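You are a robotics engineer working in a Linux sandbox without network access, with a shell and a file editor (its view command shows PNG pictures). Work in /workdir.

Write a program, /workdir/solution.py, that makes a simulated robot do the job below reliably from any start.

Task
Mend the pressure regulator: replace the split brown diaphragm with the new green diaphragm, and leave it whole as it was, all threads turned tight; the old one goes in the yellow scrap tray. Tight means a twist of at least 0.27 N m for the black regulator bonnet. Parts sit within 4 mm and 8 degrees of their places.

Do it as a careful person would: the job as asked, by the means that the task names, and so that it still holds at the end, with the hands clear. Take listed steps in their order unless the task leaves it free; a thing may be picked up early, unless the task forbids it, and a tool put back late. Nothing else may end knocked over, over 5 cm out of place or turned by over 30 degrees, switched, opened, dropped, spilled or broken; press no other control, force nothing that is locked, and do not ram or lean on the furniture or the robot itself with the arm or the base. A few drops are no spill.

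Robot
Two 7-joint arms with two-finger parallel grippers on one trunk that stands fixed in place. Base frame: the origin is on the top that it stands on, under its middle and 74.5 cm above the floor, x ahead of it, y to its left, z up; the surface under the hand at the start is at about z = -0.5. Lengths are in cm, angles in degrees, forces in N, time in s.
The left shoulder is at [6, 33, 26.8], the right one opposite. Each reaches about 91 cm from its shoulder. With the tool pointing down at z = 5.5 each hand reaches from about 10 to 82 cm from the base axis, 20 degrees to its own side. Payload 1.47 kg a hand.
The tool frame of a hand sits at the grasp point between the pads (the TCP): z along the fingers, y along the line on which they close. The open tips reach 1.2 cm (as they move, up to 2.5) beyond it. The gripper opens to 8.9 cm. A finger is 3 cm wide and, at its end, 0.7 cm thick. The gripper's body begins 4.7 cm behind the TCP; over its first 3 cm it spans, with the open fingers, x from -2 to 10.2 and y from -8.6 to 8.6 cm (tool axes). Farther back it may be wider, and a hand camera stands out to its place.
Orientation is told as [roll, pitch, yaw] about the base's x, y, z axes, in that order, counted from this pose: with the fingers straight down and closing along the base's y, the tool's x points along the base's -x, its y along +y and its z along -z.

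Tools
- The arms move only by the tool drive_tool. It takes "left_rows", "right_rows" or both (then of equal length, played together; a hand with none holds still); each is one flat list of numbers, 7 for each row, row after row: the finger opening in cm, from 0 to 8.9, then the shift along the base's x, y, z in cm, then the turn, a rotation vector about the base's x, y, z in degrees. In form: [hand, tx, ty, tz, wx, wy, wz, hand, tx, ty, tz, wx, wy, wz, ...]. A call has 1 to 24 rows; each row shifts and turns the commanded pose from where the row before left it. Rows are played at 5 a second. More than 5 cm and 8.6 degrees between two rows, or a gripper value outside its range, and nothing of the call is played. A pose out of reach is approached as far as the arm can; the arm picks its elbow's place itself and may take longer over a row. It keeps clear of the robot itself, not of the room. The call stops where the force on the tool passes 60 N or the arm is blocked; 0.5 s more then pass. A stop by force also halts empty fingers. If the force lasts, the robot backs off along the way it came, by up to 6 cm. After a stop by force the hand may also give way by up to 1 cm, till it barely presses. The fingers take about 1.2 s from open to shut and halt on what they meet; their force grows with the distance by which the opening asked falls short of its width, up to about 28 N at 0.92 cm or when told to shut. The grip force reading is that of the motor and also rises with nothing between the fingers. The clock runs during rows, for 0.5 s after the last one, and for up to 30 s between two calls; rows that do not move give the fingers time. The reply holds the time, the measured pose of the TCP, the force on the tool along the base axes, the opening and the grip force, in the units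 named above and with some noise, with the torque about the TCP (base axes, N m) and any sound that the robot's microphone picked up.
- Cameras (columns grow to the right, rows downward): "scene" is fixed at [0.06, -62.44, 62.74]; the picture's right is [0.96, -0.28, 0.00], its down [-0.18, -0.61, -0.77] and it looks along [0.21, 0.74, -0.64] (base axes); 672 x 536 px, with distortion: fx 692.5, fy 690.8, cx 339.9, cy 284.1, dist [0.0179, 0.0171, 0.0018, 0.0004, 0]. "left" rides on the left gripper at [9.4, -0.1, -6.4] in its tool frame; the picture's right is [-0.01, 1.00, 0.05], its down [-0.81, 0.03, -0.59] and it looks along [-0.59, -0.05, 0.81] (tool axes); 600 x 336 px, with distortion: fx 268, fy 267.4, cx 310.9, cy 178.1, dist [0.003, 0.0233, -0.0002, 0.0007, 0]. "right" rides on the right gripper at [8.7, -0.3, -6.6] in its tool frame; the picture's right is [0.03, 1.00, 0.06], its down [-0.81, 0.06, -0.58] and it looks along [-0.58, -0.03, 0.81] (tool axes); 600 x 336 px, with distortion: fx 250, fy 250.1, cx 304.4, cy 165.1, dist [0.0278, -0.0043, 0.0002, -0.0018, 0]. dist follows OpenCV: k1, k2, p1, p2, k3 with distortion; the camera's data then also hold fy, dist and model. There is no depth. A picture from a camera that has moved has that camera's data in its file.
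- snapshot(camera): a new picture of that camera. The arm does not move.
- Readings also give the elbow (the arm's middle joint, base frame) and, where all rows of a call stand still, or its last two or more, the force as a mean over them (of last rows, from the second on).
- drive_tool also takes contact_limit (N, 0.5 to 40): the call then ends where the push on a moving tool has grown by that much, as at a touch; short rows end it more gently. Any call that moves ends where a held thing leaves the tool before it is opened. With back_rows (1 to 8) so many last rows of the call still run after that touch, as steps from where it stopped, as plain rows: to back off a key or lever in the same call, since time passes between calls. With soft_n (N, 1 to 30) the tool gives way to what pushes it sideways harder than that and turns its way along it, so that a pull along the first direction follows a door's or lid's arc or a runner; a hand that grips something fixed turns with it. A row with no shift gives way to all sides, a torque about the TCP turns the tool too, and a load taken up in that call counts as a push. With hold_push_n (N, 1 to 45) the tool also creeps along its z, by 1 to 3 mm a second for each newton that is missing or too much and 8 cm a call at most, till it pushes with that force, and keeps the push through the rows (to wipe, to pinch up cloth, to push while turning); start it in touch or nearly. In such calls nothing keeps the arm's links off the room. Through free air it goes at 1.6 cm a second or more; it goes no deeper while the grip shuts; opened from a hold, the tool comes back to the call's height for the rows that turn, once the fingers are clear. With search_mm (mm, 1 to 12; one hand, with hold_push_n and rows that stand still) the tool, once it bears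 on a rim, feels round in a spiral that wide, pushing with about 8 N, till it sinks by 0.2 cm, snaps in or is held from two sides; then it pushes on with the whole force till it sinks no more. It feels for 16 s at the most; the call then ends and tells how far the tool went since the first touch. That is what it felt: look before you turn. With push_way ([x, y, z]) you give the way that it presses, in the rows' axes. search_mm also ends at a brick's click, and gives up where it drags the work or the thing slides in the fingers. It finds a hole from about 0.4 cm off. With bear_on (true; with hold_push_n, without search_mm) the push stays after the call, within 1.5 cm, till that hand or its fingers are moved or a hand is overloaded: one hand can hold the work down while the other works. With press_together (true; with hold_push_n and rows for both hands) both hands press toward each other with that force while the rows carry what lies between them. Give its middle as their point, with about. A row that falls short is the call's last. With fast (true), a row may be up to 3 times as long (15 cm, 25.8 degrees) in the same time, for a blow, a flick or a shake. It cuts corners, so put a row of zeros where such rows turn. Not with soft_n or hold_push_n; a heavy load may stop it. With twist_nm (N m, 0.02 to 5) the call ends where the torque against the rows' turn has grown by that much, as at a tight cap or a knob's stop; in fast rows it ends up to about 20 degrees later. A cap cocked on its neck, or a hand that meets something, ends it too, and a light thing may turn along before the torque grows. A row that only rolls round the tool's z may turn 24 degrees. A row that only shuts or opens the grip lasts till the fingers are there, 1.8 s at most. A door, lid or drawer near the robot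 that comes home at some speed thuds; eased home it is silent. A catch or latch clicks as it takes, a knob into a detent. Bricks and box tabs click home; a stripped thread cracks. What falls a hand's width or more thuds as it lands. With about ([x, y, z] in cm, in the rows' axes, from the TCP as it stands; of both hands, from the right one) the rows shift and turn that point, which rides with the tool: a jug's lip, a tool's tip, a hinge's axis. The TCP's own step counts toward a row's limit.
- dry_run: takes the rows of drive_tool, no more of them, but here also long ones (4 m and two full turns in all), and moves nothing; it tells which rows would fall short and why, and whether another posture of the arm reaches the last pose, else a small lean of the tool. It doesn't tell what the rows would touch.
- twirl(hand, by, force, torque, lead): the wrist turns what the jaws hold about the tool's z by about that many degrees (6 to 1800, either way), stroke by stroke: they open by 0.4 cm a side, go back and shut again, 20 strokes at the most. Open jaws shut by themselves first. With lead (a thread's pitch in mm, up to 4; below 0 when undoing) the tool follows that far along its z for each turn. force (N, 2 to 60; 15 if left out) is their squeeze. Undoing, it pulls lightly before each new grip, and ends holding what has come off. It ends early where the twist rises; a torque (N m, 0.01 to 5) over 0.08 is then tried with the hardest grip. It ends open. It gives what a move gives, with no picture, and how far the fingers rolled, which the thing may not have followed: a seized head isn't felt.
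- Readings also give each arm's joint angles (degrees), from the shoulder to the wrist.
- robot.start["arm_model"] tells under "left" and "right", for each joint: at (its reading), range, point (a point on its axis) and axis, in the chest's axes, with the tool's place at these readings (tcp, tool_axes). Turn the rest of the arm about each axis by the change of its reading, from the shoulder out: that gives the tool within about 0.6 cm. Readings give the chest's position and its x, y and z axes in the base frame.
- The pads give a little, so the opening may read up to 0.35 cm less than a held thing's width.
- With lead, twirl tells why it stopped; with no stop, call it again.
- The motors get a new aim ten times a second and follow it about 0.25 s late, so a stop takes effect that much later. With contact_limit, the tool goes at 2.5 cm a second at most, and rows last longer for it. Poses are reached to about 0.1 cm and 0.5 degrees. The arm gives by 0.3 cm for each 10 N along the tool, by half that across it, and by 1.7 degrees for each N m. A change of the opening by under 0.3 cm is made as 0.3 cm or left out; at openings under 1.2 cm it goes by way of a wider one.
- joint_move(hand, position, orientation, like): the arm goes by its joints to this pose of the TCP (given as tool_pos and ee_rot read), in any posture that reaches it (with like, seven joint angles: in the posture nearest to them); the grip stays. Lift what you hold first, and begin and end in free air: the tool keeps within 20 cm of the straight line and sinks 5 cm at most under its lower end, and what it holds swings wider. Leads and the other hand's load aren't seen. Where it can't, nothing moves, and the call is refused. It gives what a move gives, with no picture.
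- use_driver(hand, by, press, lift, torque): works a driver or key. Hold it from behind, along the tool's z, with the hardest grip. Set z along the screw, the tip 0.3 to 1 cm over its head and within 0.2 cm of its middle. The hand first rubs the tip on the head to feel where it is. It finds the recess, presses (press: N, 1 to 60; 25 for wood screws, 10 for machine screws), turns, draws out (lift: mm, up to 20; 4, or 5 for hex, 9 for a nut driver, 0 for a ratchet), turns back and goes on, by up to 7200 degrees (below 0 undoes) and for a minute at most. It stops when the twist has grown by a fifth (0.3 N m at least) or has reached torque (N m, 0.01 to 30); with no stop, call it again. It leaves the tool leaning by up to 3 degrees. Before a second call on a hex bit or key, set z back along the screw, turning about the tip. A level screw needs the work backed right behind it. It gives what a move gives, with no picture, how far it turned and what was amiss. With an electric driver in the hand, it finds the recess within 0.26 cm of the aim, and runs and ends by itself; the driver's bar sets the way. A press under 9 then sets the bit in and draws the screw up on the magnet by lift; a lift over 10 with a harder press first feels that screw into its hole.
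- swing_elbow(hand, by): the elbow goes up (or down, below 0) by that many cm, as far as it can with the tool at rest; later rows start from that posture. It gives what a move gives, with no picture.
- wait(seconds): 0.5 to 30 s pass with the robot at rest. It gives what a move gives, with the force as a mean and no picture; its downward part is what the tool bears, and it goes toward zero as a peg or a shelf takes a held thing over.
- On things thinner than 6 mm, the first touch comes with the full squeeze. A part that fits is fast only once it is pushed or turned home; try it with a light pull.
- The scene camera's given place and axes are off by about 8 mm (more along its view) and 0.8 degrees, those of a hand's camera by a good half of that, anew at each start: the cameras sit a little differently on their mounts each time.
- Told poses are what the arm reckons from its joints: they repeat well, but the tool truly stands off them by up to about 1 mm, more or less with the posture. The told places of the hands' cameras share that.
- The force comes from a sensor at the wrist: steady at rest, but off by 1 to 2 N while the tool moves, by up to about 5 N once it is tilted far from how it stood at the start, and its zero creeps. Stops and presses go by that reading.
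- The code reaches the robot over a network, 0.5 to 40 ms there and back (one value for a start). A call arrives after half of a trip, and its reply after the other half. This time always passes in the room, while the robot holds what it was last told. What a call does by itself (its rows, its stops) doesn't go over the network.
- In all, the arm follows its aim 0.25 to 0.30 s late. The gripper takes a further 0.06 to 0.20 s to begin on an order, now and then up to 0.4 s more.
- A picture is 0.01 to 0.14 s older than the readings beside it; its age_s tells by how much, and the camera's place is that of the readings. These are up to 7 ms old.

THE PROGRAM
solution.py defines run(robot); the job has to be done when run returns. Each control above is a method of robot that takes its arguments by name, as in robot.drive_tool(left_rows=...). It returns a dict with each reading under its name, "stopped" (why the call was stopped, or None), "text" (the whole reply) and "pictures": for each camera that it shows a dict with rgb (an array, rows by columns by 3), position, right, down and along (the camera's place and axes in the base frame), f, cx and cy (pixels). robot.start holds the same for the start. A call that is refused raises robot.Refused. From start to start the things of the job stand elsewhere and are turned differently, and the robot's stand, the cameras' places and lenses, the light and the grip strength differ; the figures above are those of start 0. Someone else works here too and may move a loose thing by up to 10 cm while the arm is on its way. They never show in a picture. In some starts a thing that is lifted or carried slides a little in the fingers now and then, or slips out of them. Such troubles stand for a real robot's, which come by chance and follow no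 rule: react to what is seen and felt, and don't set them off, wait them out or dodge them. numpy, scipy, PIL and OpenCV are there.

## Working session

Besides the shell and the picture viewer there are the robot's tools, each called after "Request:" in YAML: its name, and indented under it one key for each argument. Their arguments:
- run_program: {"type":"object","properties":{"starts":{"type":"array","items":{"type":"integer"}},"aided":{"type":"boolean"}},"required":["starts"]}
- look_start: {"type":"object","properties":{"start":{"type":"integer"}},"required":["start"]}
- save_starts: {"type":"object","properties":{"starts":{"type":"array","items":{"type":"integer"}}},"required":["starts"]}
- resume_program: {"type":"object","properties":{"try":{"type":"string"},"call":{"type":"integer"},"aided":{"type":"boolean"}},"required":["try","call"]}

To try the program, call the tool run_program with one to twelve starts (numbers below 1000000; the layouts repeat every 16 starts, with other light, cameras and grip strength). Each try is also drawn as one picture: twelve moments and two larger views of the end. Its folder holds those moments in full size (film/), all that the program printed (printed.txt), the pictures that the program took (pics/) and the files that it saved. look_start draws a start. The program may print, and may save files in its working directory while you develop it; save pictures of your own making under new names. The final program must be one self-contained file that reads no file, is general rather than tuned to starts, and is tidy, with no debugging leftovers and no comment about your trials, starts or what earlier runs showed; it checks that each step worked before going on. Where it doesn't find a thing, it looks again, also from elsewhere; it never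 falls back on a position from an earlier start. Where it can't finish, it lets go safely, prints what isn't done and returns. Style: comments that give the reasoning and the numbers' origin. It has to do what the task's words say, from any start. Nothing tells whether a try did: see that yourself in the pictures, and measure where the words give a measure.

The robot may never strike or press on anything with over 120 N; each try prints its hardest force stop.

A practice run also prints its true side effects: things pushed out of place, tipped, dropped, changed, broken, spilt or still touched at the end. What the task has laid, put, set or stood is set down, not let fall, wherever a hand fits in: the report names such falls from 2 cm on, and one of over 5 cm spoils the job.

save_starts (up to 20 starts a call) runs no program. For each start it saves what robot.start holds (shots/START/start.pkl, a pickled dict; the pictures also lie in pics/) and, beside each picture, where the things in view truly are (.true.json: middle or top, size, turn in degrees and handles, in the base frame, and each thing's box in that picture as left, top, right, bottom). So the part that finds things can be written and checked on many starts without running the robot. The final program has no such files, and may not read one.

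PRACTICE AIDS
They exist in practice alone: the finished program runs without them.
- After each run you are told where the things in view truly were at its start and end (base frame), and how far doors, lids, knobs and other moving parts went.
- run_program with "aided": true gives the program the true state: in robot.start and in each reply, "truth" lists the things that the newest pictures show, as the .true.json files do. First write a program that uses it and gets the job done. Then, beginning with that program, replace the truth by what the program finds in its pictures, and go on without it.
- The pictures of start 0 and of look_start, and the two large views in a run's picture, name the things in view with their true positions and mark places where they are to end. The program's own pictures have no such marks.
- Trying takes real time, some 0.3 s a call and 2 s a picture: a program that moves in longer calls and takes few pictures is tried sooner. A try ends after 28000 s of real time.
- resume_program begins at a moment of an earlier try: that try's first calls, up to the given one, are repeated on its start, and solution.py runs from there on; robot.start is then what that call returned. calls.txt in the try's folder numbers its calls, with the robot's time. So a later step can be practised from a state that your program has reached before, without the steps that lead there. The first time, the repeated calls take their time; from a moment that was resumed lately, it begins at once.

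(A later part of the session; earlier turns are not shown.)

```bash
cd /workdir && sed -n 1,420p c3_job.py
```

```text
# ---------------------------------------------------------------------- bench

NOMINAL_TABLE = -0.5  # give or take 1 cm, until it has been touched
HIGH = 37.0  # the leaflets, the tallest things here, stand under 30 cm high
# The map of the table: cells of half a centimetre, as far as the arms reach.
CELL = 0.5
GRID = np.stack(np.meshgrid(np.arange(-10, 80, CELL), np.arange(-75, 75, CELL), [0.0],
                            indexing="ij"), -1)[:, :, 0]
TRAY_RIM, TRAY_FLOOR = 2.2, 0.4
Tray = namedtuple("Tray", "middle yaw half_sides")


def turned(points, yaw):
    return Rotation.from_euler("z", yaw, degrees=True).apply(points)


def rectangle(half_x, half_y, z):
    """Points on a level rectangle's sides, with their tangents."""
    corners = np.array([(1, 1, 1), (-1, 1, 1), (-1, -1, 1), (1, -1, 1)]) * [half_x, half_y, z]
    sides = np.roll(corners, -1, 0) - corners
    points = corners[:, None] + sides[:, None] * np.linspace(0, 1, 25)[:, None]
    return points.reshape(-1, 3), unit(sides).repeat(25, 0)


def opened(mask, radius):
    """What is left of a map's regions where a disc of this radius fits in."""
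    disc = cv2.getStructuringElement(cv2.MORPH_ELLIPSE, (2 * int(radius / CELL) + 1,) * 2)
    return cv2.morphologyEx(np.uint8(mask), cv2.MORPH_OPEN, disc)


def from_above(views, masks, z):
    """For each cell at this height, the share of the views showing it whose mask is set there."""
    cells = GRID + z * UP
    votes = sum(view.sample(np.float32(mask), cells) for view, mask in zip(views, masks))
    return votes / np.maximum(sum(view.shows(cells) for view in views), 1)


def find_mat(views, table):
    """The cells of bare blue mat. What stands on it hides some of it from each view, but
    only its own footprint from all of them."""
    masks = [(a + b < -0.2) & (a > -0.6) & (b < 0.05) for a, b in (view.hues for view in views)]
    labels, count = ndimage.label(opened(from_above(views, masks, table) > 0.35, 1))
    if not count:
        raise Snag("the mat was not found")
    return labels == 1 + np.bincount(labels.ravel())[1:].argmax()


def find_tray(views, table):
    """The yellow patch of about 11 by 8 cm, or None. Tape, hose and spring are too thin,
    and a stricter yellow parts it from a yellowish table top."""
    for strictness in (0.55, 0.7, 0.85):
        masks = [view.mask("yellow") & (view.hues[1] > strictness) for view in views]
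        yellow = from_above(views, masks, table + TRAY_RIM * 0.7) > 0.45
        labels, count = ndimage.label(opened(ndimage.binary_fill_holes(opened(yellow, 0.5)), 2))
        for label in range(1, count + 1):
            cells = GRID[labels == label]
            middle, sides, yaw = cv2.minAreaRect(np.float32(cells[:, :2]))
            if 9 < max(sides) < 14 and 6.5 < min(sides) < 11 and yellow[labels == label].mean() > 0.7:
                return Tray(at_height(middle, table + TRAY_FLOOR), yaw, np.array(sides) / 2)
    return None


def find_cap(views, mat):
    """Where the regulator's red cap is, or None. The leaflet shows pictures of it at a
    like height, but only the real one has the black bonnet under it and mat all round."""
    def likelihood(lead):
        votes, point = lead
        bonnet = point + np.vstack([circle(1.6, -3, 1), circle(2.2, -5.5, 1)])
        seeing = [view for view in views if view.shows(bonnet).all()]
        dark = [(view.sample(view.rgb[..., 1], bonnet) < 0.6 * view.rgb.mean()).mean()
                for view in seeing]
        round_it = mat[abs(apart(GRID, point) - 9.5) < 1]
        return min(votes, 3) * np.mean(dark or [0]) * round_it.sum() / max(len(round_it), 1)

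    leads = [lead for lead in Part("cap", CAP, 1).leads(views, range(11, 15), 2) if lead[0] > 1.5]
    best = max(leads, key=likelihood, default=None)
    return best[1] if best and likelihood(best) > 0.5 else None


class Bench:
    """What stands where, and how much room that leaves for the hand."""

    def __init__(self, origin, scale, yaw, mat, tray):
        self.origin, self.table, self.scale = origin, origin[2], scale  # origin: the axis' foot
        self.mat, self.tray = mat, tray
        self.parts = [Part(name, form, scale) for name, form in FORMS.items()]
        regulator = np.vstack([
            block((-4.3, 4.3), (-7.1, 7.1), (0.5, 0.5)),  # plate
            block((-2.7, 2.7), (-2.7, 2.7), (0.5, 4.6)),  # body
            block((-0.9, 0.9), (-6.6, 5.5), (1.8, 3.5)),  # hose fittings
            block((-4.6, -2.7), (-1.8, 1.8), (1.0, 4.3)),  # gauge, on the robot's side
            circle(2.1, 5.2, 0.4), circle(2.1, 5.6, 0.4)])  # threaded neck
        robot = [circle(7 if z < 11 else 4, z, 1) for z in range(40)]
        robot += [base + circle(9 if z < 2 else 7, z, 1)
                  for base in BASES.values() for z in range(40)]
        self.fixed = np.vstack([origin + scale * turned(regulator, yaw), *robot])
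        self.fixed = np.vstack([self.fixed, self.leaflet()])

    def leaflet(self):
        """Points that fill whatever else covers a large piece of the mat. It is taken to
        rise like the leaflet's stand, at 60 degrees from its edge nearest the robot."""
        hull = np.zeros(self.mat.shape, np.uint8)
        cv2.fillConvexPoly(hull, cv2.convexHull(cv2.findNonZero(np.uint8(self.mat))), 1)
        known = cKDTree(np.vstack([self.fixed, self.tray_points(filled=True)])[:, :2])
        covered = (hull > 0) & ~self.mat & (GRID[..., 0] > self.origin[0])
        covered[covered] = known.query(GRID[covered][:, :2])[0] > 1.5
        covered = opened(covered, 3) > 0
        depth = np.zeros(covered.shape)
        for row in range(1, len(depth)):
            depth[row] = (depth[row - 1] + CELL) * covered[row]
        cells, heights = GRID[::2, ::2], 1.75 * depth[::2, ::2]
        return np.vstack([cells[heights > max(z - 1, 0)] + (self.table + z) * UP for z in range(29)])

    def tray_points(self, filled=False):
        x, y = self.tray.half_sides
        walls = [rectangle(x, y, z)[0] for z in np.linspace(0, TRAY_RIM - TRAY_FLOOR, 4)]
        points = block((-x, x), (-y, y), (0, 0)) if filled else np.vstack(walls)
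        return self.tray.middle + turned(points, self.tray.yaw)

    def points(self, but):
        others = [part.surface(part.pose) for part in self.parts if part is not but]
        return np.vstack([self.fixed, self.tray_points(), *others])

    def gauge(self, but=None):
        """A function that tells the least room round the hand over some stances."""
        tree = cKDTree(self.points(but))

        def room(stances, opening):
            centres, radii = map(np.concatenate, zip(*(s.spheres(opening) for s in stances)))
            return (tree.query(centres, eps=0.02, distance_upper_bound=12)[0] - radii).min()
        return room

    def home(self, part):
        return Pose(self.origin + part.seat * UP, UP)

    def on_regulator(self, part):
        middle = part.middle()
        return apart(middle, self.origin) < 4 * self.scale and middle[2] > self.table + 4.3 * self.scale

    def at_home(self, part):
        """The task allows 4 mm and 8 degrees; the rest is left for the measurement."""
        off = np.linalg.norm(part.middle() - part.middle(self.home(part)))
        return off < 0.3 and tilt(part.pose.axis) < 7

    def in_tray(self, part):
        offset = turned(part.middle() - self.tray.middle, -self.tray.yaw)
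        return (abs(offset[:2]) < self.tray.half_sides - 1.5).all() and offset[2] < 1.6

    def ceiling(self, but=None):
        """The height above which things pass over the regulator and all the parts."""
        tops = [part.pose.foot[2] + part.height for part in self.parts if part is not but]
        return max(tops + [self.table + 8.2 * self.scale]) + 1.8

    def free_spots(self, part):
        """Places on the mat to stand a part, the roomy ones near the regulator first."""
        border = ndimage.distance_transform_edt(self.mat)[::4, ::4] * CELL
        spots = GRID[::4, ::4][border > part.radius + 1.5] + self.table * UP
        taken = np.vstack([self.points(part), self.tray_points(filled=True)])
        room = cKDTree(taken[:, :2]).query(spots[:, :2])[0] - part.radius
        merit = np.minimum(room, 3.5 + 0.4 * part.height) - 0.3 * apart(spots, self.origin)
        return [spots[k] for k in np.argsort(-merit) if room[k] > 2]


# ------------------------------------------------------------------------ job

# How a part is to be taken: the hand's stance, the part's width there, the opening to
# come down with, and the part's pose in the hand's own axes once it is held.
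Grasp = namedtuple("Grasp", "stance width opening held")
EASY_TWIST = 60  # the camera beside the arm and on the robot's side, away from the leaflet
STROKE = 240  # of screwing: between the twists 60 and 300
TIGHT = 0.27
ALLOWED_SNAGS = 14


def comfort(point, side):
    """How far a point on the table lies inside the region where this arm works freely:
    not folded up, not stretched, not at the other arm's foot, not behind the trunk."""
    base, other = BASES[side], BASES[side] * [1, -1, 1]
    past_trunk = apart(np.linspace(base, point, 30), np.zeros(2)).min()
    return min(apart(point, base) - 12, 70 - apart(point, base),
               apart(point, other) - 16, past_trunk - 5)


class Job:
    def __init__(self, robot):
        self.robot = robot
        self.arms = [Arm(robot, "left"), Arm(robot, "right")]
        self.arm = self.bench = None
        self.held = None  # (part, grasp)
        self.tight = False

    # ---- getting to know the bench

    def sweep(self, arm, places):
        """Pictures from high up. A pitch of 30 turns the camera straight down."""
        views = []
        for x, y in places:
            arm.move(arm.stance_at((x, y, HIGH), 35, pitch=30), 4)
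            views.append(arm.look())
        return views

    def survey(self):
        """Find the cap, the new diaphragm, the tray and the mat, to a centimetre or so."""
        for arm in self.arms:
            arm.move(arm.stance.at_height(max(HIGH, arm.stance.position[2])))
        for arm in self.arms:
            arm.swing_to(arm.stance_at((34, arm.base[1], HIGH + 3), 35))
        views = []
        for places in ([(28, 8), (42, 20), (42, 44), (30, 32)], [(38, 4), (22, 14), (34, 58), (36, 34)]):
            for arm in self.arms:
                views += self.sweep(arm, [(x, -arm.sign * y) for x, y in places])
            mat = find_mat(views, NOMINAL_TABLE)
            cap, tray = find_cap(views, mat), find_tray(views, NOMINAL_TABLE)
            discs = [point for votes, point in Part("", DIAPHRAGM, 1).leads(views, [NOMINAL_TABLE], 2)
                     if votes > 1.5 and any(view.sample(np.float32(view.hues[0] > -0.1), point[None])
                                            for view in views)]
            if cap is not None and tray and discs:
                return views, mat, cap, tray, discs[0]
        raise Snag("the regulator, the tray and the new diaphragm were not all found")

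    def choose_arm(self, points):
        """The arm that reaches all these points best does the work; the other stands back."""
        idle, self.arm = sorted(self.arms, key=lambda arm: min(
            6, *(comfort(point, arm.side) for point in points)))
        idle.swing_to(idle.stance_at(idle.base + 40 * direction(-110 * idle.sign) + 52 * UP, 90))

    def calibrate(self, point):
        """Look at the cap from all round. Only the camera's true mounting makes all the
        views agree, so they give both that and the top of the cap, to about 0.3 mm."""
        arm, cap = self.arm, Part("cap", CAP, 1.05)
        top = point + (cap.height - cap.patch_height) * UP
        arm.move(arm.stance_at(at_height(top, HIGH), EASY_TWIST))
        arm.swing_to(arm.stance)
        views, pixels = [], []
        for shift, twist, pitch in (
                ((0, 0, 13), 60, 0), ((0, 5, 9), 60, 0), ((3, 0, 6), 60, 25), ((0, 0, 6), 60, -20),
                ((0, 0, 4), 60, 0), ((0, 0, 4), 180, 0), ((0, 0, 4), 300, 0), ((0, -5, 9), 240, 0)):
            stance = arm.stance_at(top, twist, pitch)
            arm.move(stance.shifted(turned(shift, stance.yaw)))
            view = arm.look()
            _, pose = cap.slide(Pose(top - cap.height * UP, UP), [view], 3, soft=True)
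            match, pose = cap.refine(cap.slide(pose, [view], 0.3)[1], [view])
            if match < 0.4:  # the cap's plain outline matches by 0.5 and more
                continue
            views.append(view)
            pixels.append(view.pixels(pose.foot + cap.height * UP))

            def misfit(x):  # in standard errors: 0.4 px; mounting 4 mm, 0.5 degrees; survey 1.5 cm
                seen = [v.correct(x[:6]).pixels(x[6:]) for v in views]
                return np.r_[np.ravel(np.subtract(seen, pixels)) / 0.4, x[:3] / 0.4, x[3:6] / 0.5,
                             (x[6:] - point - UP) / 1.5]

            fit = least_squares(misfit, np.r_[arm.camera_error, top])
            arm.camera_error, top = fit.x[:6], fit.x[6:]
        if len(views) < 6 or abs(fit.fun[:-9]).max() > 6:
            raise Snag("the views of the red cap do not agree")
        return [view.correct(arm.camera_error) for view in views], top

    def feel_table(self):
        """The table's height, by a touch of the shut fingers on the bare mat."""
        arm, bench = self.arm, self.bench
        stances = [arm.stance_at(spot + (fingertip(0) + 2) * UP, twist)
                   for spot in bench.free_spots(bench.parts[-1])[:20] for twist in TWISTS[2::4]]
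        room = bench.gauge()
        stance = next((s for s in stances if comfort(s.position, arm.side) > 8
                       and room([s.shifted(-3 * UP)], 0) > 1 and self.route(s, 0)), None)
        if not stance:
            raise Snag("there is no free place on the mat")
        self.go_over(stance, 0)
        arm.move(stance, 0.5, contact_limit=5)
        if not arm.touch(stance.shifted(-4 * UP)):
            raise Snag("the table was not felt")
        return arm.stance.position[2] - fingertip(0)

    def set_up(self):
        views, mat, cap, tray, disc = self.survey()
        self.choose_arm([cap, tray.middle, disc])
        close_views, top = self.calibrate(cap)

        def bench_at(table):
            origin = at_height(top, table)
            scale = (top[2] - table) / (CAP.seat + CAP.tiers[0][0])
            points, tangents = rectangle(4.3 * scale, 7.1 * scale, 0.5)  # the regulator's plate
            yaw = max(range(-90, 90, 2), key=lambda yaw: sum(
                view.slide(origin + turned(points, yaw), turned(tangents, yaw), 6)[1]
                for view in close_views))
            bench = Bench(origin, scale, yaw, mat, tray)
            for part in bench.parts:
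                part.pose = bench.home(part)
            bench.parts[1].pose = Pose(at_height(disc, table), UP)
            return bench

        self.bench = bench_at(NOMINAL_TABLE)
        self.bench = bench_at(self.feel_table())

    # ---- getting about

    def over(self, stance, opening):
        """This stance, raised till the hand and what it holds pass over all the parts."""
        part, hang = None, fingertip(opening) + 0.5 * (abs(stance.pitch) > 5)
        if self.held:
            part, grasp = self.held
            surface = part.surface(grasp.held)
            for pitch in np.linspace(0, stance.pitch, 4):
                hang = max(hang, -stance._replace(pitch=pitch).rotation.apply(surface)[:, 2].min())
        return stance.at_height(max(self.bench.ceiling(part) + hang, stance.position[2]))

    def route(self, goal, opening):
        """Stances that lead up, across and over the goal, or None if the way is not free or
        the goal is out of reach. The hand turns upright, at whichever end there is room."""
        arm, room = self.arm, self.bench.gauge(self.held and self.held[0])
        start, end = self.over(arm.stance, arm.opening), self.over(goal, opening)
        for extra, twist in product((0, 6, 14), (arm.twist(goal), arm.twist(start))):
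            level = max(start.position[2], end.position[2]) + extra
            first, last = start.at_height(level), end.at_height(level)
            route = [first, first._replace(pitch=0), arm.stance_at(first.position, twist),
                     arm.stance_at(last.position, twist), last._replace(pitch=0), last, end]
            way = [stance for a, b in zip(route, route[1:]) for stance in arm.way(a, b, 3, 20)]
            if room(way, opening) > min(0, room([start], opening) - 0.1):
                return route if arm.reaches(route + [goal]) else None
        return None

    def go_over(self, goal, opening):
        arm = self.arm
        route = self.route(goal, opening)
        if not route:
            raise Snag("there is no free way")
        if route[0].position[2] > arm.stance.position[2] + 0.2:
            arm.move(route[0], 1.5)
        arm.opening = opening
        for stance in route[1:]:
            if len(arm.way(arm.stance, stance, 0.2, 1)) > 2:
                arm.move(stance)
        if not self.held and abs(arm.gap - opening) > 0.3:
            arm.set_opening(opening)

    # ---- finding parts

    def grasps(self, part):
        """(merit, grasp) for the ways to take a part as it lies, room aside.

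        The fingers always close level and across the part's axis. A part that has fallen
        over is taken with the hand pitched one way, to be stood up by pitching it the other."""
        arm, (foot, axis) = self.arm, part.pose
        fallen = tilt(axis) > 50
        width, lowest, highest = part.grips[-1 if fallen else 0]
        if tilt(axis) < 5:
            options = [(part.pose, arm.stance_at(foot, twist).yaw, pitch)
                       for twist in TWISTS for pitch in (0, -15, 15, -30, 30)]
        elif not fallen:
            options = [(part.pose, heading(axis) + turn, max(sign * tilt(axis) * share, LOWEST_PITCH))
                       for turn, sign in ((0, 1), (180, -1)) for share in (1, 0.5, 0)]
        else:
            ends = [part.pose] + [Pose(foot + part.height * axis, -axis)] * bool(part.bore)
            options = [(pose, heading(pose.axis) + turn, pitch) for pose in ends for turn, pitch in (
                (180, max(HIGHEST_PITCH - tilt(pose.axis), LOWEST_PITCH)), (180, 0), (0, 30), (0, 0))]
        for pose, yaw, pitch in options:
            stance = Stance(np.zeros(3), yaw, pitch)
            into_hand = stance.rotation.inv()
            lean = tilt(into_hand.apply(pose.axis))
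            point = pose.foot + pose.axis * (lowest + highest) / 2
            # A pitched finger's square end has a low corner, 1.5 cm from its middle. The
            # point is taken nearer to that corner where the corner would meet the ground.
            floor = part.surface(pose)[:, 2].min() + (0.1 if fallen else min(lowest, 0.4))
            for aside in (0, 0.25, 0.5, 0.75, 1):
                depth = (point[2] - floor - (1.5 - aside) * sin(abs(pitch))) / cos(pitch)
                if depth > 0.29:
                    break
            depth = min(depth, 1.0 if fallen else (highest - lowest) / 2)
            inside = np.array([aside * np.sign(pitch), 0, depth - fingertip(width)])
            stance = stance.shifted(point - stance.rotation.apply(inside))
            if depth > 0.1 and TWISTS[0] - 5 < arm.twist(stance) < TWISTS[-1] + 5:
                held = Pose(into_hand.apply(pose.foot - stance.position), into_hand.apply(pose.axis))
                merit = -lean / 10 - abs(arm.twist(stance) - EASY_TWIST) / 400
                yield merit, Grasp(stance, width, width + 1.6, held)
                yield merit - 1, Grasp(stance, width, width + 0.7, held)

    def best_grasp(self, part):
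        room = self.bench.gauge(part)
        rated = [(merit, room([grasp.stance, grasp.stance.shifted(3 * UP)], grasp.opening), grasp)
                 for merit, grasp in self.grasps(part)]
        rated.sort(key=lambda entry: -entry[0] - min(entry[1], 1.5) - 20 * min(entry[1], 0))
        for _, spare, grasp in rated:
            if spare > -0.3 and self.route(grasp.stance, grasp.opening):
                return grasp
        raise Snag(f"the hand cannot get at the {part.name}")

    def look_at(self, point, opening=5.5):
        """Two pictures from over a point, a quarter turn apart or as near to that as there is
        room for. From the ceiling the camera sees what lies under the fingers."""
        arm, room = self.arm, self.bench.gauge()
        for extra, inward in ((0, 0), (4, 0), (4, 5), (10, 5)):
            place = point + inward * direction(heading(self.bench.origin - point))
            place = self.over(Stance(place, 0), opening).position + extra * UP
            free = [t for t in TWISTS if room([arm.stance_at(place, t)], opening) > 0.5]
            pairs = sorted((pair for pair in product(free, free) if 60 <= abs(pair[0] - pair[1]) <= 180),
                           key=lambda pair: abs(pair[0] - arm.twist(arm.stance))
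                           + 2 * abs(pair[1] - EASY_TWIST) + 4 * abs(abs(pair[0] - pair[1]) - 105))
            for pair in pairs[:1]:
                stances = [arm.stance_at(place, twist) for twist in pair]
                if all(self.route(stance, opening) for stance in stances):
                    return [self.look_from(stance, opening) for stance in stances]
        return []

    def look_from(self, stance, opening):
        self.go_over(stance, opening)
        return self.arm.look()

    def inspect(self, part, pose):
        """Measure the part at close range, if it is in or near this pose."""
        views = self.look_at(part.middle(pose))
        if not views:
            return False
        match, fitted = part.refine(part.slide(pose, views, 1.5)[1], views, tilting=True)
        if match < GOOD_MATCH + 0.05:
            match, fitted = part.fit_any_way_up(pose.foot + pose.axis * part.patch_height, views)
        if tilt(fitted.axis) < 5:  # it stands flat, and its place is surer for knowing that
            match, fitted = part.refine(part.around(part.middle(fitted), UP), views)
```

```bash
cd /workdir && sed -n '421,$p' c3_job.py
```

```text
        if match < GOOD_MATCH or not self.possible(part, fitted):
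            return False
        part.pose = fitted
        return True

    def possible(self, part, pose):
        """Not in the table, not in the air and not where another part is."""
        bench, middle = self.bench, part.middle(pose)
        lowest = part.surface(pose)[:, 2].min() - bench.table
        others = [np.linalg.norm(other.middle() - middle) for other in bench.parts
                  if other is not part and not bench.on_regulator(other)]
        return -0.6 < lowest < (12 if apart(middle, bench.origin) < 7 else 2.5) and min(others + [9]) > 1

    def search(self, part):
        """Look for a part that is not where it was: from all round that place, then from all
        round the regulator, then over the whole table."""
        arm, bench = self.arm, self.bench

        def round_about(point):
            for twist in (45, 135, 225, 315):
                yield arm.stance_at(at_height(point, bench.table + 20), twist, pitch=10)

        wide = (arm.stance_at((x, bench.origin[1] + y, HIGH), 35, pitch=30)
                for x, y in ((25, 20), (42, 20), (42, 0), (25, 0), (25, -25), (42, -25)))
        for stances in (round_about(part.middle()), round_about(bench.origin), wide):
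            views = [self.look_from(s, WIDE_OPEN) for s in stances if self.route(s, WIDE_OPEN)]
            fits = []
            for _, point in part.leads(views, bench.table + np.arange(0.5, 13), 1)[:25]:
                seeing = sorted((view for view in views if view.shows(point, 10)),
                                key=lambda view: -view.sample(np.float32(cv2.blur(
                                    np.float32(view.mask(part.colour)), (25, 25))), point[None])[0])
                guess = part.around(point, UP)
                if len(seeing) > 1 and len(fits) < 8 and (
                        point[2] < bench.table + part.height + 1.5 or apart(point, bench.origin) < 7):
                    fits.append(part.fit_any_way_up(point, seeing[:2]))
            fits = [fit for fit in fits if fit[0] > 0.15 and self.possible(part, fit[1])]
            for _, pose in sorted(fits, key=lambda fit: -fit[0])[:3]:
                if self.inspect(part, pose):
                    return
        raise Snag(f"the {part.name} was not found")

    def find(self, part):
        if not self.inspect(part, part.pose):
            self.search(part)

    def find_tray(self):
        """Look at the tray anew, since it is loose: from over it, then from higher up."""
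        arm, bench = self.arm, self.bench
        for height, twist in product((22, HIGH), (EASY_TWIST, 180, 300)):
            stance = arm.stance_at(bench.tray.middle + height * UP, twist, pitch=15)
            if self.route(stance, arm.opening):
                tray = find_tray([self.look_from(stance, arm.opening)], bench.table)
                if tray:
                    bench.tray = tray
                    return
        raise Snag("the tray was not found")

    # ---- handling parts

    def take(self, part):
        """Grip a part where it was just seen."""
        arm = self.arm
        grasp = self.best_grasp(part)
        self.go_over(grasp.stance, grasp.opening)
        for rise in (part.height * 0.6 + 1.2, 0):  # the tips just above it, then round it
            arm.move(grasp.stance.shifted(rise * UP), 0.5, contact_limit=5)
            view = arm.look()
            match, pose = part.refine(part.slide(part.pose, [view], 0.4)[1], [view], np.eye(3)[:2])
            if match < 0.6 * GOOD_MATCH or apart(pose.foot, part.pose.foot) > 0.3:
                raise Snag(f"the {part.name} has moved")
        arm.settle(grasp.stance)
        arm.set_opening(0)
        if abs(arm.gap - grasp.width) > 0.45:  # the pads give by up to 0.35
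            arm.set_opening(grasp.opening)
            raise Snag(f"the fingers missed the {part.name}")
        self.held = part, grasp

    def carried_pose(self):
        stance, held = self.arm.stance, self.held[1].held
        return Pose(stance.position + stance.rotation.apply(held.foot), stance.rotation.apply(held.axis))

    def standing(self, place, twist):
        """The stance in which the held part stands on this place, as upright as can be."""
        part, grasp = self.held
        axis = grasp.held.axis
        stance = self.arm.stance_at(place, twist, np.clip(-heading((axis[2], axis[0])),
                                                          LOWEST_PITCH, HIGHEST_PITCH))
        lowest = stance.rotation.apply(part.surface(grasp.held))[:, 2].min()
        corner = -fingertip(grasp.width) * cos(stance.pitch) - 1.5 * sin(abs(stance.pitch))
        return stance.shifted(-at_height(stance.rotation.apply(grasp.held.foot), min(lowest, corner)))

    def check_hold(self):
        """Make sure that the part is still held, and see how far it has slid down."""
        part, grasp = self.held
        if self.arm.gap < grasp.width - 0.45:
            raise Snag(f"the {part.name} slipped")
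        view, (foot, axis) = self.arm.look(), self.carried_pose()
        slid = max(np.arange(-0.1, 2.5, 0.04),
                   key=lambda slid: part.match(Pose(foot - slid * UP, axis), view) - 0.03 * slid)
        if slid > 0.15:
            foot = grasp.held.foot - self.arm.stance.rotation.inv().apply(slid * UP)
            self.held = part, grasp._replace(held=Pose(foot, grasp.held.axis))

    def release(self):
        """Open the fingers and note where that leaves the part."""
        part, grasp = self.held
        part.pose = self.carried_pose()
        self.held = None
        self.arm.set_opening(grasp.width + 1.4)

    def set_down(self, places):
        """Stand the held part on the first of these places that the hand has room at."""
        arm, (part, grasp) = self.arm, self.held
        room = self.bench.gauge(part)
        options = [(k * 0.02 + abs(twist - EASY_TWIST) / 400
                    - min(room([self.standing(place, twist)], grasp.width + 1.6), 1.5), k, twist)
                   for k, place in enumerate(places) for twist in TWISTS[::2]]
        for _, k, twist in sorted(options)[:60]:
            if self.route(self.standing(places[k], twist), grasp.width):
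                break
        else:
            raise Snag(f"there is no room to set the {part.name} down")
        self.carry_over(places[k], twist)
        stance = self.standing(places[k], twist)
        arm.move(stance.shifted(1.5 * UP), 0.5, contact_limit=5)
        if not arm.touch(stance.shifted(-1.5 * UP)) or arm.gap < grasp.width - 0.45:
            raise Snag(f"the {part.name} did not come down as expected")
        self.release()

    def carry_over(self, place, twist):
        self.go_over(self.standing(place, twist), 0)
        self.check_hold()

    def park(self):
        spots = self.bench.free_spots(self.held[0])
        self.set_down([spot for spot in spots if comfort(spot, self.arm.side) > 8][:60])

    def lower_home(self, play):
        """Lower the held part onto the stack till it is within `play` of its seat. The fits
        are closer than a millimetre, so where it lands high the hand feels round for the way
        in, first along the pads, the one way in which the fingers do not centre a part."""
        arm, (part, grasp) = self.arm, self.held
        home = self.bench.home(part).foot
        self.carry_over(home, EASY_TWIST)
        seated = self.standing(home, EASY_TWIST)
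        tops = [other.pose.foot[2] + other.height for other in self.bench.parts
                if other is not part and self.bench.on_regulator(other)]
        arm.move(seated.shifted((max(tops + [home[2]]) - home[2] + 0.9) * UP), 0.5, contact_limit=5)
        offsets = [(0, 0)] + list(product((0.08, 0.16), (0, 180, 90, 270, 45, 225, 135, 315)))
        for radius, angle in offsets + [(0.26, 0), (0.26, 180)]:
            aim = seated.shifted(radius * direction(seated.yaw + angle))
            arm.settle(aim.at_height(arm.stance.position[2]))
            arm.touch(aim.shifted(-0.6 * UP))
            if arm.gap < grasp.width - 0.45:
                raise Snag(f"the {part.name} slipped")
            if arm.stance.position[2] < seated.position[2] + play:
                return
            arm.move(arm.stance.shifted(0.3 * UP))
        raise Snag(f"the {part.name} does not go in")

    # ---- the bonnet's thread

    def regrip_bonnet(self, way):
        """Take a fresh grip, with a whole stroke ahead: way is 1 to undo, -1 to do up."""
        arm, (bonnet, grasp) = self.arm, self.held
        arm.set_opening(grasp.width + 1)
        start = 180 + way * arm.sign * STROKE / 2
        turn = arm.sign * (arm.twist(arm.stance) - start)
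        if abs(turn) > 5:
            arm.roll(turn)
        arm.settle(arm.stance_at(at_height(self.bench.origin, arm.stance.position[2]), start))
        arm.set_opening(0)
        if abs(arm.gap - grasp.width) > 0.45:
            raise Snag(f"the fingers missed the {bonnet.name}")

    def unscrew(self):
        """Undo the gripped bonnet. Its thread has under three turns of 1.5 mm. A lift of 2 mm
        before each stroke keeps a light pull on it, so that it rises clear at the thread's
        end; 2 mm more would pull with over 6 N if the thread still held."""
        arm = self.arm
        self.tight = False
        for _ in range(10):
            self.regrip_bonnet(1)
            arm.nudge(up=0.2)
            arm.roll(STROKE, twist_nm=1.2)
            arm.nudge(up=0.2)
            if arm.force[2] > -2.6:
                return
            arm.nudge(up=-0.3)
        self.release()
        raise Snag("the bonnet does not come off")

    def screw_on(self):
        """Run the bonnet down its thread under a light push, then tighten it in small steps.
        The twist rises slowly over the last 15 degrees and jumps when the bonnet is home,
        so the hand stops at that jump, at half as much again as is asked."""
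        arm = self.arm
        for stroke in range(12):
            arm.nudge(up=-0.2)
            end = 180 + arm.sign * STROKE / 2
            turn = arm.sign * (arm.twist(arm.stance) - end)
            snug = turn < -5 and arm.roll(turn, 16, twist_nm=0.15)
            if not snug:
                arm.nudge(up=0.1)
            self.regrip_bonnet(-1)
            if snug:
                break
        arm.nudge()
        zero, twist = arm.torque[2], 0
        for _ in range(40):
            arm.nudge(turn=-1.5)
            twist = arm.torque[2] - zero
            if twist > 1.6 * TIGHT:
                break
        self.tight = twist > 1.15 * TIGHT

    # ---- the steps

    def take_off(self, part):
        self.take(part)
        if part is self.bench.parts[-1] and tilt(part.pose.axis) < 10:
            self.unscrew()
        self.park()

    def scrap(self, part):
        self.take(part)
        self.find_tray()
        self.set_down([self.bench.tray.middle])

    def put_on(self, part):
        self.take(part)
        if tilt(self.held[1].held.axis) > 1 or tilt(part.pose.axis) > 1:
            self.park()  # only a straight grip on a standing part is exact enough
            return
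        if part is self.bench.parts[-1]:
            self.lower_home(1.3)  # it lands on its thread up to 1.15 cm above its seat
            self.screw_on()
        else:
            self.lower_home(0.17)
        self.release()

    def undone(self):
        """The parts that are not yet where they are to end, in the order of work."""
        bench = self.bench
        old, *rest = bench.parts
        return [old] * (not bench.in_tray(old)) + [
            part for part in rest if not bench.at_home(part) or part is rest[-1] and not self.tight]

    def next_step(self):
        """The first part that is not in its place is next, once all that belongs above it
        is off the regulator."""
        parts = self.bench.parts
        for part in self.undone()[:1]:
            for other in parts[:parts.index(part):-1]:
                if self.bench.on_regulator(other):
                    return self.take_off, other
            if part is parts[0]:
                return self.scrap, part
            return self.take_off if self.bench.on_regulator(part) else self.put_on, part
        return None, parts[0]

    def free_hand(self):
        """After a snag, set down whatever the fingers still hold, and rise."""
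        arm = self.arm
        if self.held and arm.gap > 0.3:
            self.held = self.held[0], self.held[1]._replace(width=float(arm.gap))
            self.park()
        elif self.held:
            part = self.held[0]
            self.release()
            part.pose = Pose(at_height(part.pose.foot, self.bench.table), UP)
        arm.move(self.over(arm.stance, arm.opening), 1.5)

    def mend(self):
        """Work step by step. Every part is looked at right before it is handled and right
        after it has been put in its place, and only what is seen counts as done."""
        bench, snags = self.bench, 0
        to_check, seen = [], None
        for _ in range(150):
            step, part = self.next_step()
            try:
                self.free_hand()
                if to_check or part is not seen:
                    seen = (to_check + [part])[0]
                    self.find(seen)
                    to_check = to_check[1:]
                elif step:
                    seen, to_check = None, [part]
                    step(part)
                    if step == self.take_off:
                        to_check = []
                else:
                    return
            except Snag as snag:
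                print(f"Trying again: {snag}")
                snags, seen = snags + 1, None
                if snags > ALLOWED_SNAGS:
                    raise
                to_check += [p for p in bench.parts if bench.at_home(p) and p not in to_check][-1:]
        raise Snag("the work makes no headway")

    def withdraw(self):
        self.free_hand()
        self.go_over(self.arm.stance_at(self.bench.origin + 28 * UP, EASY_TWIST), WIDE_OPEN)


def run(robot):
    job = Job(robot)
    try:
        job.set_up()
        job.mend()
        print("The regulator is mended and the old diaphragm is in the tray.")
    except (Snag, robot.Refused) as trouble:
        left = [part.name for part in job.undone()] if job.bench else list(FORMS)
        print(f"Stopped: {trouble}. Not in place or not tight: {', '.join(left)}.")
    try:
        if job.bench:
            job.withdraw()
    except (Snag, robot.Refused) as trouble:
        print(f"The hand could not be drawn back: {trouble}.")
```

```bash
cd /workdir && ls runs | tail -5; grep -v -e refine -e nudge runs/016_start8/log.txt | cut -c1-220 | head -150
```

```text
013_start8
013_start9
014_start0
016_start0
016_start8
   3.4 #3   swing_to => left St([34.   33.02 39.97] y35 p0) [   0.  -36.   -0.  120.    0.   96. -145.]
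   5.2 #4   swing_to => right St([ 33.94 -33.04  40.02] y-35 p0) [   0.  -36.   -0.  120.   -0.   96. -145.]
  22.4 #20  survey => [26.75  6.65 13.  ] ([ 26.32 -10.31  -0.1 ] 24.78 [5.92 3.95]) [ 0.84 13.39 -0.5 ]
  26.2 #21  swing_to => right St([ -7.68 -70.58  51.99] y160 p0) [-103.   -3.   -7.   70.   -0.  113.  -90.]
  30.1 #23   swing_to => left St([26.79  6.62 37.01] y8 p-0) [  52.  -27.    0.  119.   -0.   88. -120.]
  49.2 #39  calibrate => left 8 [26.52  6.5  13.78] [ 0.27  0.24 -0.74  0.03 -0.4  -0.11]
  68.1 #47  touch => True St([12.05 10.91  2.34] y-14 p-0) goal [12.   11.   -0.07] F [-0.2  0.2  0.4] gap 0.0 J [  79.  -18.   -6.  177.   -6.   21. -116.]
  68.1 #47 set_up => None [26.52  6.5  -0.09] scale 1.082
  81.0 #58 inspect => <bonnet> True Pose([26.53  6.5   4.98] t0 h0) moved [ 0.01 -0.01 -0.02] HOME [ 0.01 -0.01 -0.02]
  81.9 #59 take_off <bonnet>
  81.9 #60   best_grasp => (St([26.53  6.5  11.61] y8 p0) 3.79 5.39 Pose([ 0.    0.   -6.63] t0 h0))
  90.7 #70  take => <bonnet> gap 3.72 w 3.79 F [ 0.1 -0.4  0.1] [  67.  -16.  -15.  153.   -6.   42. -116.]
  90.7 #70  unscrew
 158.8 #122  park
 171.4 #129   check_hold => <bonnet> Pose([ 0.    0.   -6.63] t0 h0) Pose([11.96 11.09 14.47] t0 h-15) true [11.9 11.1 18.7] 14.60 0
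 181.7 #132   touch => True St([11.99 11.03  6.36] y-15 p-0) goal [12.   11.    5.04] F [-0.2  0.1  0.3] gap 3.72 J [  84.  -32.  -14.  176.  -12.   36. -112.]
 193.8 #143 inspect => <spring seat> True Pose([26.57  6.57  8.95] t0 h0) moved [ 0.05  0.07 -0.06] HOME [ 0.05  0.07 -0.06]
 194.7 #144 take_off <spring seat>
 194.7 #145   best_grasp => (St([26.57  6.57 12.19] y8 p0) 2.42 4.02 Pose([ 0.    0.   -3.25] t0 h0))
 202.5 #154  take => <spring seat> gap 2.4 w 2.42 F [-0.3  0.  -0.1] [  75.  -18.  -24.  153.  -10.   44. -113.]
 202.5 #154  park
 205.4 #159   check_hold => <spring seat> Pose([ 0.    0.   -3.25] t0 h0) Pose([36.06  2.95 11.29] t0 h-165) true [36.   2.9 13.3] 11.40 1
 213.6 #161   touch => True St([36.03  2.89  3.05] y15 p-0) goal [36.    3.    1.66] F [ 0.3 -0.2  0.3] gap 2.4 J [  73.   15.  -27.  138.   13.   29. -130.]
 226.2 #173 inspect => <spring> True Pose([26.53  6.49  5.96] t0 h0) moved [ 0.01 -0.01 -0.07] HOME [ 0.01 -0.01 -0.07]
 227.1 #174 take_off <spring>
 227.1 #175   best_grasp => (St([26.53  6.49 10.24] y8 p0) 2.08 3.68 Pose([ 0.    0.   -4.28] t0 h0))
 236.6 #187  take => <spring> gap 2.05 w 2.08 F [ 0.1 -0.4 -0.1] [  93.  -18.  -42.  154.  -18.   41. -106.]
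 236.6 #187  park
 239.9 #192   check_hold => <spring> Pose([ 0.    0.   -4.28] t0 h0) Pose([38.03 15.04 10.5 ] t0 h30) true [38.  15.  12.3] 10.50 1
 247.5 #194   touch => True St([38.01 15.04  4.2 ] y31 p-0) goal [38.  15.   2.7] F [0.  0.7 0.5] gap 2.05 J [  90.    5.  -59.  150.    9.   28. -126.]
 259.7 #206 inspect => <slip ring> True Pose([26.48  6.53  5.87] t0 h0) moved [-0.04  0.03  0.  ] HOME [-0.04  0.03  0.  ]
 260.6 #207 take_off <slip ring>
 260.6 #208   best_grasp => (St([26.48  6.53  8.69] y8 p0) 3.98 5.58 Pose([ 0.    0.   -2.82] t0 h0))
 268.3 #218  take => <slip ring> gap 3.85 w 3.98 F [ 0.  -0.3  0.1] [  97.  -15.  -47.  154.  -18.   38. -106.]
 268.3 #218  park
 271.6 #223   check_hold => <slip ring> Pose([ 0.    0.   -3.28] t0 h0) Pose([25.93 20.97 10.16] t0 h29) true [26.  21.  11.7] 11.20 0
 279.9 #225   touch => True St([25.95 21.02  2.33] y29 p0) goal [26.  21.   1.7] F [ 0.   0.  -0.1] gap 3.85 J [ 71. -24. -55. 174. -45.  28. -92.]
 292.7 #236 inspect => <old diaphragm> True Pose([26.52  6.59  5.61] t0 h0) moved [ 0.    0.09 -0.04] HOME [ 0.    0.09 -0.04]
 293.6 #237 scrap <old diaphragm>
 293.6 #238   best_grasp => (St([26.52  6.59  8.75] y8 p0) 1.19 2.79 Pose([ 0.    0.   -3.14] t0 h0))
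 303.8 #250  take => <old diaphragm> gap 1.21 w 1.19 F [ 0.5 -0.9 -0.3] [  80.  -13.  -30.  155.  -11.   36. -112.]
 310.9 #256  find_tray => [ 26.3  -10.6    0.31] 26.57 [5.81 3.8 ]
 314.9 #262  check_hold => <old diaphragm> Pose([ 0.    0.   -3.14] t0 h0) Pose([ 26.33 -10.54  10.63] t0 h-35) true [ 26.3 -10.5  11.4] 10.60 0
 321.6 #264  touch => True St([ 26.38 -10.61   3.92] y-35 p0) goal [ 26.3  -10.6    1.95] F [ 0.  -0.4  0.1] gap 1.12 J [  86.   21.  -21.  125.   13.   36. -159.]
 334.2 #275 inspect => <old diaphragm> True Pose([ 26.34 -10.52   0.19] t0 h0) moved [-0.03  0.08 -0.59] off 0.28
 345.0 #286 inspect => <new diaphragm> True Pose([ 1.03 13.97 -0.05] t0 h0) moved [0.19 0.59 0.04] off 0.04
 345.9 #287 put_on <new diaphragm>
 345.9 #288   best_grasp => (St([ 1.03 13.97  3.09] y-45 p0) 1.19 2.79 Pose([ 0.    0.   -3.14] t0 h0))
 359.8 #301  take => <new diaphragm> gap 1.21 w 1.19 F [ 0.2 -0.3 -0.3] [142. -43. -60. 179. -60.  44. -84.]
 364.5 #305   check_hold => <new diaphragm> Pose([ 0.    0.   -3.14] t0 h0) Pose([26.56  6.43 10.61] t0 h-172) true [26.4  6.4 11.4] 10.50 0
 372.2 #311   touch => True St([26.58  6.46  8.85] y8 p0) goal [26.52  6.5   8.19] F [0.6 0.3 0.2] gap 1.21 J [130. -50. -78. 150. -59.  61. -77.]
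 372.2 #311  lower_home => <new diaphragm> miss [ 0.06 -0.04  0.06]
 382.6 #322 inspect => <new diaphragm> True Pose([26.46  6.47  5.64] t0 h0) moved [-0.12  0.01 -0.06] HOME [-0.05 -0.03 -0.  ]
 392.6 #332 inspect => <slip ring> True Pose([25.96 21.07 -0.08] t0 h0) moved [0.02 0.06 0.87] off 0.00
 393.5 #333 put_on <slip ring>
 393.5 #334   best_grasp => (St([25.96 21.07  2.74] y29 p0) 3.98 5.58 Pose([ 0.    0.   -2.82] t0 h0))
 404.1 #344  take => <slip ring> gap 3.85 w 3.98 F [0.1 0.  0. ] [ 93. -70. -85. 170. -81.  71. -69.]
 408.0 #348   check_hold => <slip ring> Pose([ 0.    0.   -2.82] t0 h0) Pose([26.64  6.46 10.5 ] t0 h-172) true [26.7  6.5 11. ] 10.40 1
 416.7 #354   touch => True St([26.5   6.43  8.79] y8 p0) goal [26.52  6.5   8.09] F [-0.3  0.3  0.1] gap 3.85 J [132. -58. -79. 149. -64.  68. -73.]
 416.7 #354  lower_home => <slip ring> miss [-0.02 -0.07  0.1 ]
 426.3 #364 inspect => <slip ring> True Pose([26.53  6.46  5.88] t0 h0) moved [ 0.04  0.03 -0.09] HOME [ 0.02 -0.04  0.01]
 435.7 #374 inspect => <spring> True Pose([38.04 15.07 -0.09] t0 h0) moved [ 0.02  0.02 -0.  ] off -0.00
 436.6 #375 put_on <spring>
 436.6 #376   best_grasp => (St([38.04 15.07  4.2 ] y31 p0) 2.08 3.68 Pose([ 0.    0.   -4.28] t0 h0))
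 448.2 #388  take => <spring> gap 2.05 w 2.08 F [ 0.5 -0.1  0.5] [120. -61. -92. 144. -73.  66. -70.]
 451.6 #391   > heard: thud
 451.6 #391   > stopped in row 4 (left hand): the held thing left the tool; the commanded pose is now the measured one
 451.6 #391 PRINT Trying again: stopped in row 4 (left hand): the held thing left the tool; the commanded pose is now the measured one
 461.7 #402  fit_any_way_up => <spring> [30.63  9.47  1.65] (0.00 Pose([30.52  9.99  0.47] t21 h-53)) (V62 V63)
 461.7 #402 inspect => <spring> False Pose([30.63  9.47 -0.09] t0 h0) moved [0. 0. 0.] off 0.00
 461.7 #402 search <spring>
 482.1 #427  fit_any_way_up => <spring> [38.9  14.94  0.41] (0.61 Pose([40.34 15.54  0.95] t89 h-154)) (V66 V67)
 494.4 #438  inspect => <spring> True Pose([40.3  15.63  0.84] t82 h-152) moved [-0.03  0.09 -0.11] off 0.92
 504.8 #448 inspect => <slip ring> True Pose([26.56  6.47  5.88] t0 h0) moved [0.03 0.01 0.  ] HOME [ 0.04 -0.03  0.01]
 515.2 #458 inspect => <spring> True Pose([40.27 15.62  0.8 ] t82 h-152) moved [-0.03 -0.01 -0.04] off 0.88
 516.1 #459 put_on <spring>
 516.1 #460   best_grasp => (St([37.1  13.92  2.83] y-152 p30) 2.08 3.68 Pose([-2.1   0.   -3.56] t52 h0))
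 528.1 #467 PRINT Trying again: the spring has moved
 538.9 #479  fit_any_way_up => <spring> [38.76 14.81  1.05] (0.00 Pose([39.68 15.12  1.73] t14 h125)) (V75 V76)
 538.9 #479 inspect => <spring> False Pose([40.27 15.62  0.8 ] t82 h-152) moved [0. 0. 0.] off 0.88
 538.9 #479 search <spring>
 558.6 #503  fit_any_way_up => <spring> [42.68 23.77  1.41] (0.53 Pose([42.21 25.52  0.75] t88 h-75)) (V79 V80)
 558.6 #503  fit_any_way_up => <spring> [23.05  6.25  0.41] (0.26 Pose([25.86  5.8   5.83] t42 h21)) (V78 V79)
 558.6 #503  fit_any_way_up => <spring> [22.34 -8.58  2.41] (0.00 Pose([ 21.53 -12.38  -1.42] t10 h57)) (V80 V79)
 573.5 #516  inspect => <spring> True Pose([42.19 25.56  0.94] t90 h-75) moved [-0.02  0.05  0.19] off 1.03
 583.4 #526 inspect => <slip ring> True Pose([26.56  6.46  5.88] t0 h0) moved [-0.   -0.01  0.  ] HOME [ 0.04 -0.05  0.02]
 593.0 #536 inspect => <spring> True Pose([43.12 22.27  0.86] t89 h106) moved [ 0.94 -3.29 -0.08] off 0.94
 593.9 #537 put_on <spring>
 593.9 #538   best_grasp => (St([42.13 25.65  2.88] y106 p30) 2.08 3.68 Pose([-2.04  0.   -3.51] t59 h0))
 605.4 #546 PRINT Trying again: stopped in row 7 (left hand): the force on the tool changed by as much as was asked; the commanded pose now lies on the row's line, as far along a
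 615.6 #558 inspect => <spring> True Pose([43.15 22.26  0.85] t89 h106) moved [ 0.03 -0.01 -0.01] off 0.93
 626.0 #568 inspect => <slip ring> True Pose([26.54  6.45  5.87] t0 h0) moved [-0.01 -0.01 -0.01] HOME [ 0.03 -0.06  0.01]
 636.4 #578 inspect => <spring> True Pose([43.09 22.23  0.9 ] t90 h106) moved [-0.06 -0.03  0.05] off 0.98
 637.2 #579 put_on <spring>
 637.2 #580   best_grasp => (St([42.12 25.63  2.91] y106 p30) 2.08 3.68 Pose([-2.06  0.   -3.52] t60 h0))
 649.7 #588 PRINT Trying again: stopped in row 7 (left hand): the force on the tool changed by as much as was asked; the commanded pose now lies on the row's line, as far along a
 659.9 #600 inspect => <spring> True Pose([43.13 22.31  0.82] t88 h106) moved [ 0.04  0.08 -0.08] off 0.91
 670.4 #610 inspect => <slip ring> True Pose([26.54  6.44  5.88] t0 h0) moved [-0.   -0.01  0.01] HOME [ 0.02 -0.06  0.02]
 680.2 #620 inspect => <spring> True Pose([43.07 22.27  0.82] t89 h106) moved [-0.06 -0.04 -0.  ] off 0.91
 681.1 #621 put_on <spring>
 681.1 #622   best_grasp => (St([42.12 25.68  2.84] y106 p30) 2.08 3.68 Pose([-2.05 -0.   -3.52] t59 h0))
 696.9 #636  take => <spring> gap 2.05 w 2.08 F [-0.8 -1.   2.4] [  87.  -58. -107.  151.  -65.   28.  -39.]
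 696.9 #636  park
 706.6 #644   check_hold => <spring> Pose([-2.05 -0.   -3.52] t59 h0) Pose([28.04 21.03 11.04] t24 h32) true [28.6 21.4 12.6] 10.50 20
 714.2 #646   touch => True St([27.69 20.86  4.43] y32 p-35) goal [27.71 20.83  2.88] F [ 0.  -0.5 -0.1] gap 2.0 J [ 90. -23. -43. 173. -77.  52. -34.]
 727.6 #659 inspect => <spring> True Pose([27.99 21.03 -0.08] t0 h0) moved [ 0.02  0.01 -0.45] off 0.01
 728.5 #660 put_on <spring>
 728.5 #661   best_grasp => (St([27.99 21.03  4.2 ] y31 p0) 2.08 3.68 Pose([ 0.    0.   -4.28] t0 h0))
 740.2 #673  take => <spring> gap 2.0 w 2.08 F [-0.4 -0.2 -0.3] [ 88. -48. -75. 168. -66.  52. -75.]
 744.1 #677   check_hold => <spring> Pose([ 0.    0.   -4.28] t0 h0) Pose([26.54  6.42 10.5 ] t0 h8) true [26.5  6.4 12.2] 10.40 1
 752.7 #683   touch => True St([26.48  6.45 10.34] y8 p0) goal [26.52  6.5   9.71] F [-0.1  0.   0. ] gap 2.0 J [121. -36. -70. 151. -44.  52. -87.]
 752.7 #683  lower_home => <spring> miss [-0.04 -0.05  0.03]
 762.9 #694 inspect => <spring> True Pose([26.41  6.47  5.99] t0 h0) moved [-0.06  0.02 -0.07] HOME [-0.11 -0.04 -0.04]
 772.3 #704 inspect => <spring seat> True Pose([36.    2.91 -0.18] t0 h0) moved [-0.03  0.02  0.02] off -0.09
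 773.2 #705 put_on <spring seat>
 773.2 #706   best_grasp => (St([36.    2.91  3.07] y15 p0) 2.42 4.02 Pose([ 0.    0.   -3.25] t0 h0))
 783.9 #716  take => <spring seat> gap 2.35 w 2.42 F [-0.5 -0.2 -0.3] [  98.   21.  -50.  137.   30.   33. -142.]
 788.5 #720   check_hold => <spring seat> Pose([ 0.    0.   -3.25] t0 h0) Pose([26.53  6.48 11.3 ] t0 h0) true [26.5  6.5 13.2] 11.40 0
 794.3 #723   touch => True St([26.53  6.49 12.17] y7 p-0) goal [26.52  6.5  11.65] F [-0.1 -0.3 -0.2] gap 2.35 J [102. -26. -51. 152. -27.  48. -99.]
 794.3 #723  lower_home => <spring seat> miss [ 0.03 -0.01 -0.08]
 804.8 #734 inspect => <spring seat> True Pose([26.51  6.49  8.95] t0 h0) moved [-0.04 -0.    0.03] HOME [-0.01 -0.01 -0.05]
 811.2 #741 PRINT Trying again: there is no free way
 817.4 #750 inspect => <spring seat> True Pose([26.5   6.49  8.96] t0 h0) moved [-0.01 -0.    0.01] HOME [-0.02 -0.02 -0.05]
 823.6 #757 PRINT Trying again: there is no free way
 830.0 #766 inspect => <spring seat> True Pose([26.5   6.5   8.95] t0 h0) moved [-0.    0.01 -0.01] HOME [-0.02 -0.   -0.06]
 836.1 #773 PRINT Trying again: there is no free way
 842.4 #782 inspect => <spring seat> True Pose([26.5   6.49  8.99] t0 h0) moved [ 0.01 -0.01  0.04] HOME [-0.01 -0.01 -0.01]
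 848.6 #789 PRINT Trying again: there is no free way
 854.7 #798 inspect => <spring seat> True Pose([26.52  6.48  8.96] t0 h0) moved [ 0.02 -0.01 -0.03] HOME [ 0.01 -0.03 -0.05]
 860.8 #805 PRINT Trying again: there is no free way
 867.3 #814 inspect => <spring seat> True Pose([26.52  6.46  8.94] t0 h0) moved [-0.   -0.01 -0.01] HOME [ 0.   -0.04 -0.06]
 873.4 #821 PRINT Trying again: there is no free way
 879.9 #830 inspect => <spring seat> True Pose([26.51  6.49  8.95] t0 h0) moved [-0.01  0.03  0.01] HOME [-0.01 -0.01 -0.05]
 886.0 #837 PRINT Trying again: there is no free way
 892.3 #846 inspect => <spring seat> True Pose([26.48  6.48  8.99] t0 h0) moved [-0.02 -0.01  0.03] HOME [-0.03 -0.02 -0.02]
 898.4 #853 PRINT Trying again: there is no free way
 904.9 #862 inspect => <spring seat> True Pose([26.51  6.48  9.  ] t0 h0) moved [ 0.02 -0.    0.01] HOME [-0.01 -0.02 -0.  ]
 911.0 #869 PRINT Trying again: there is no free way
 917.3 #878 inspect => <spring seat> True Pose([26.51  6.52  8.97] t0 h0) moved [ 0.    0.03 -0.03] HOME [-0.01  0.02 -0.03]
 923.4 #885 PRINT Trying again: there is no free way
 929.7 #894 inspect => <spring seat> True Pose([26.52  6.49  8.94] t0 h0) moved [ 0.01 -0.03 -0.03] HOME [ 0.   -0.01 -0.06]
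 935.8 #901 PRINT Trying again: there is no free way
 935.8 #901 PRINT Stopped: there is no free way. Not in place or not tight: bonnet.
 935.8 #901 withdraw
 944.6 #906 END cpu 18.79 pics 149 dry 255
```

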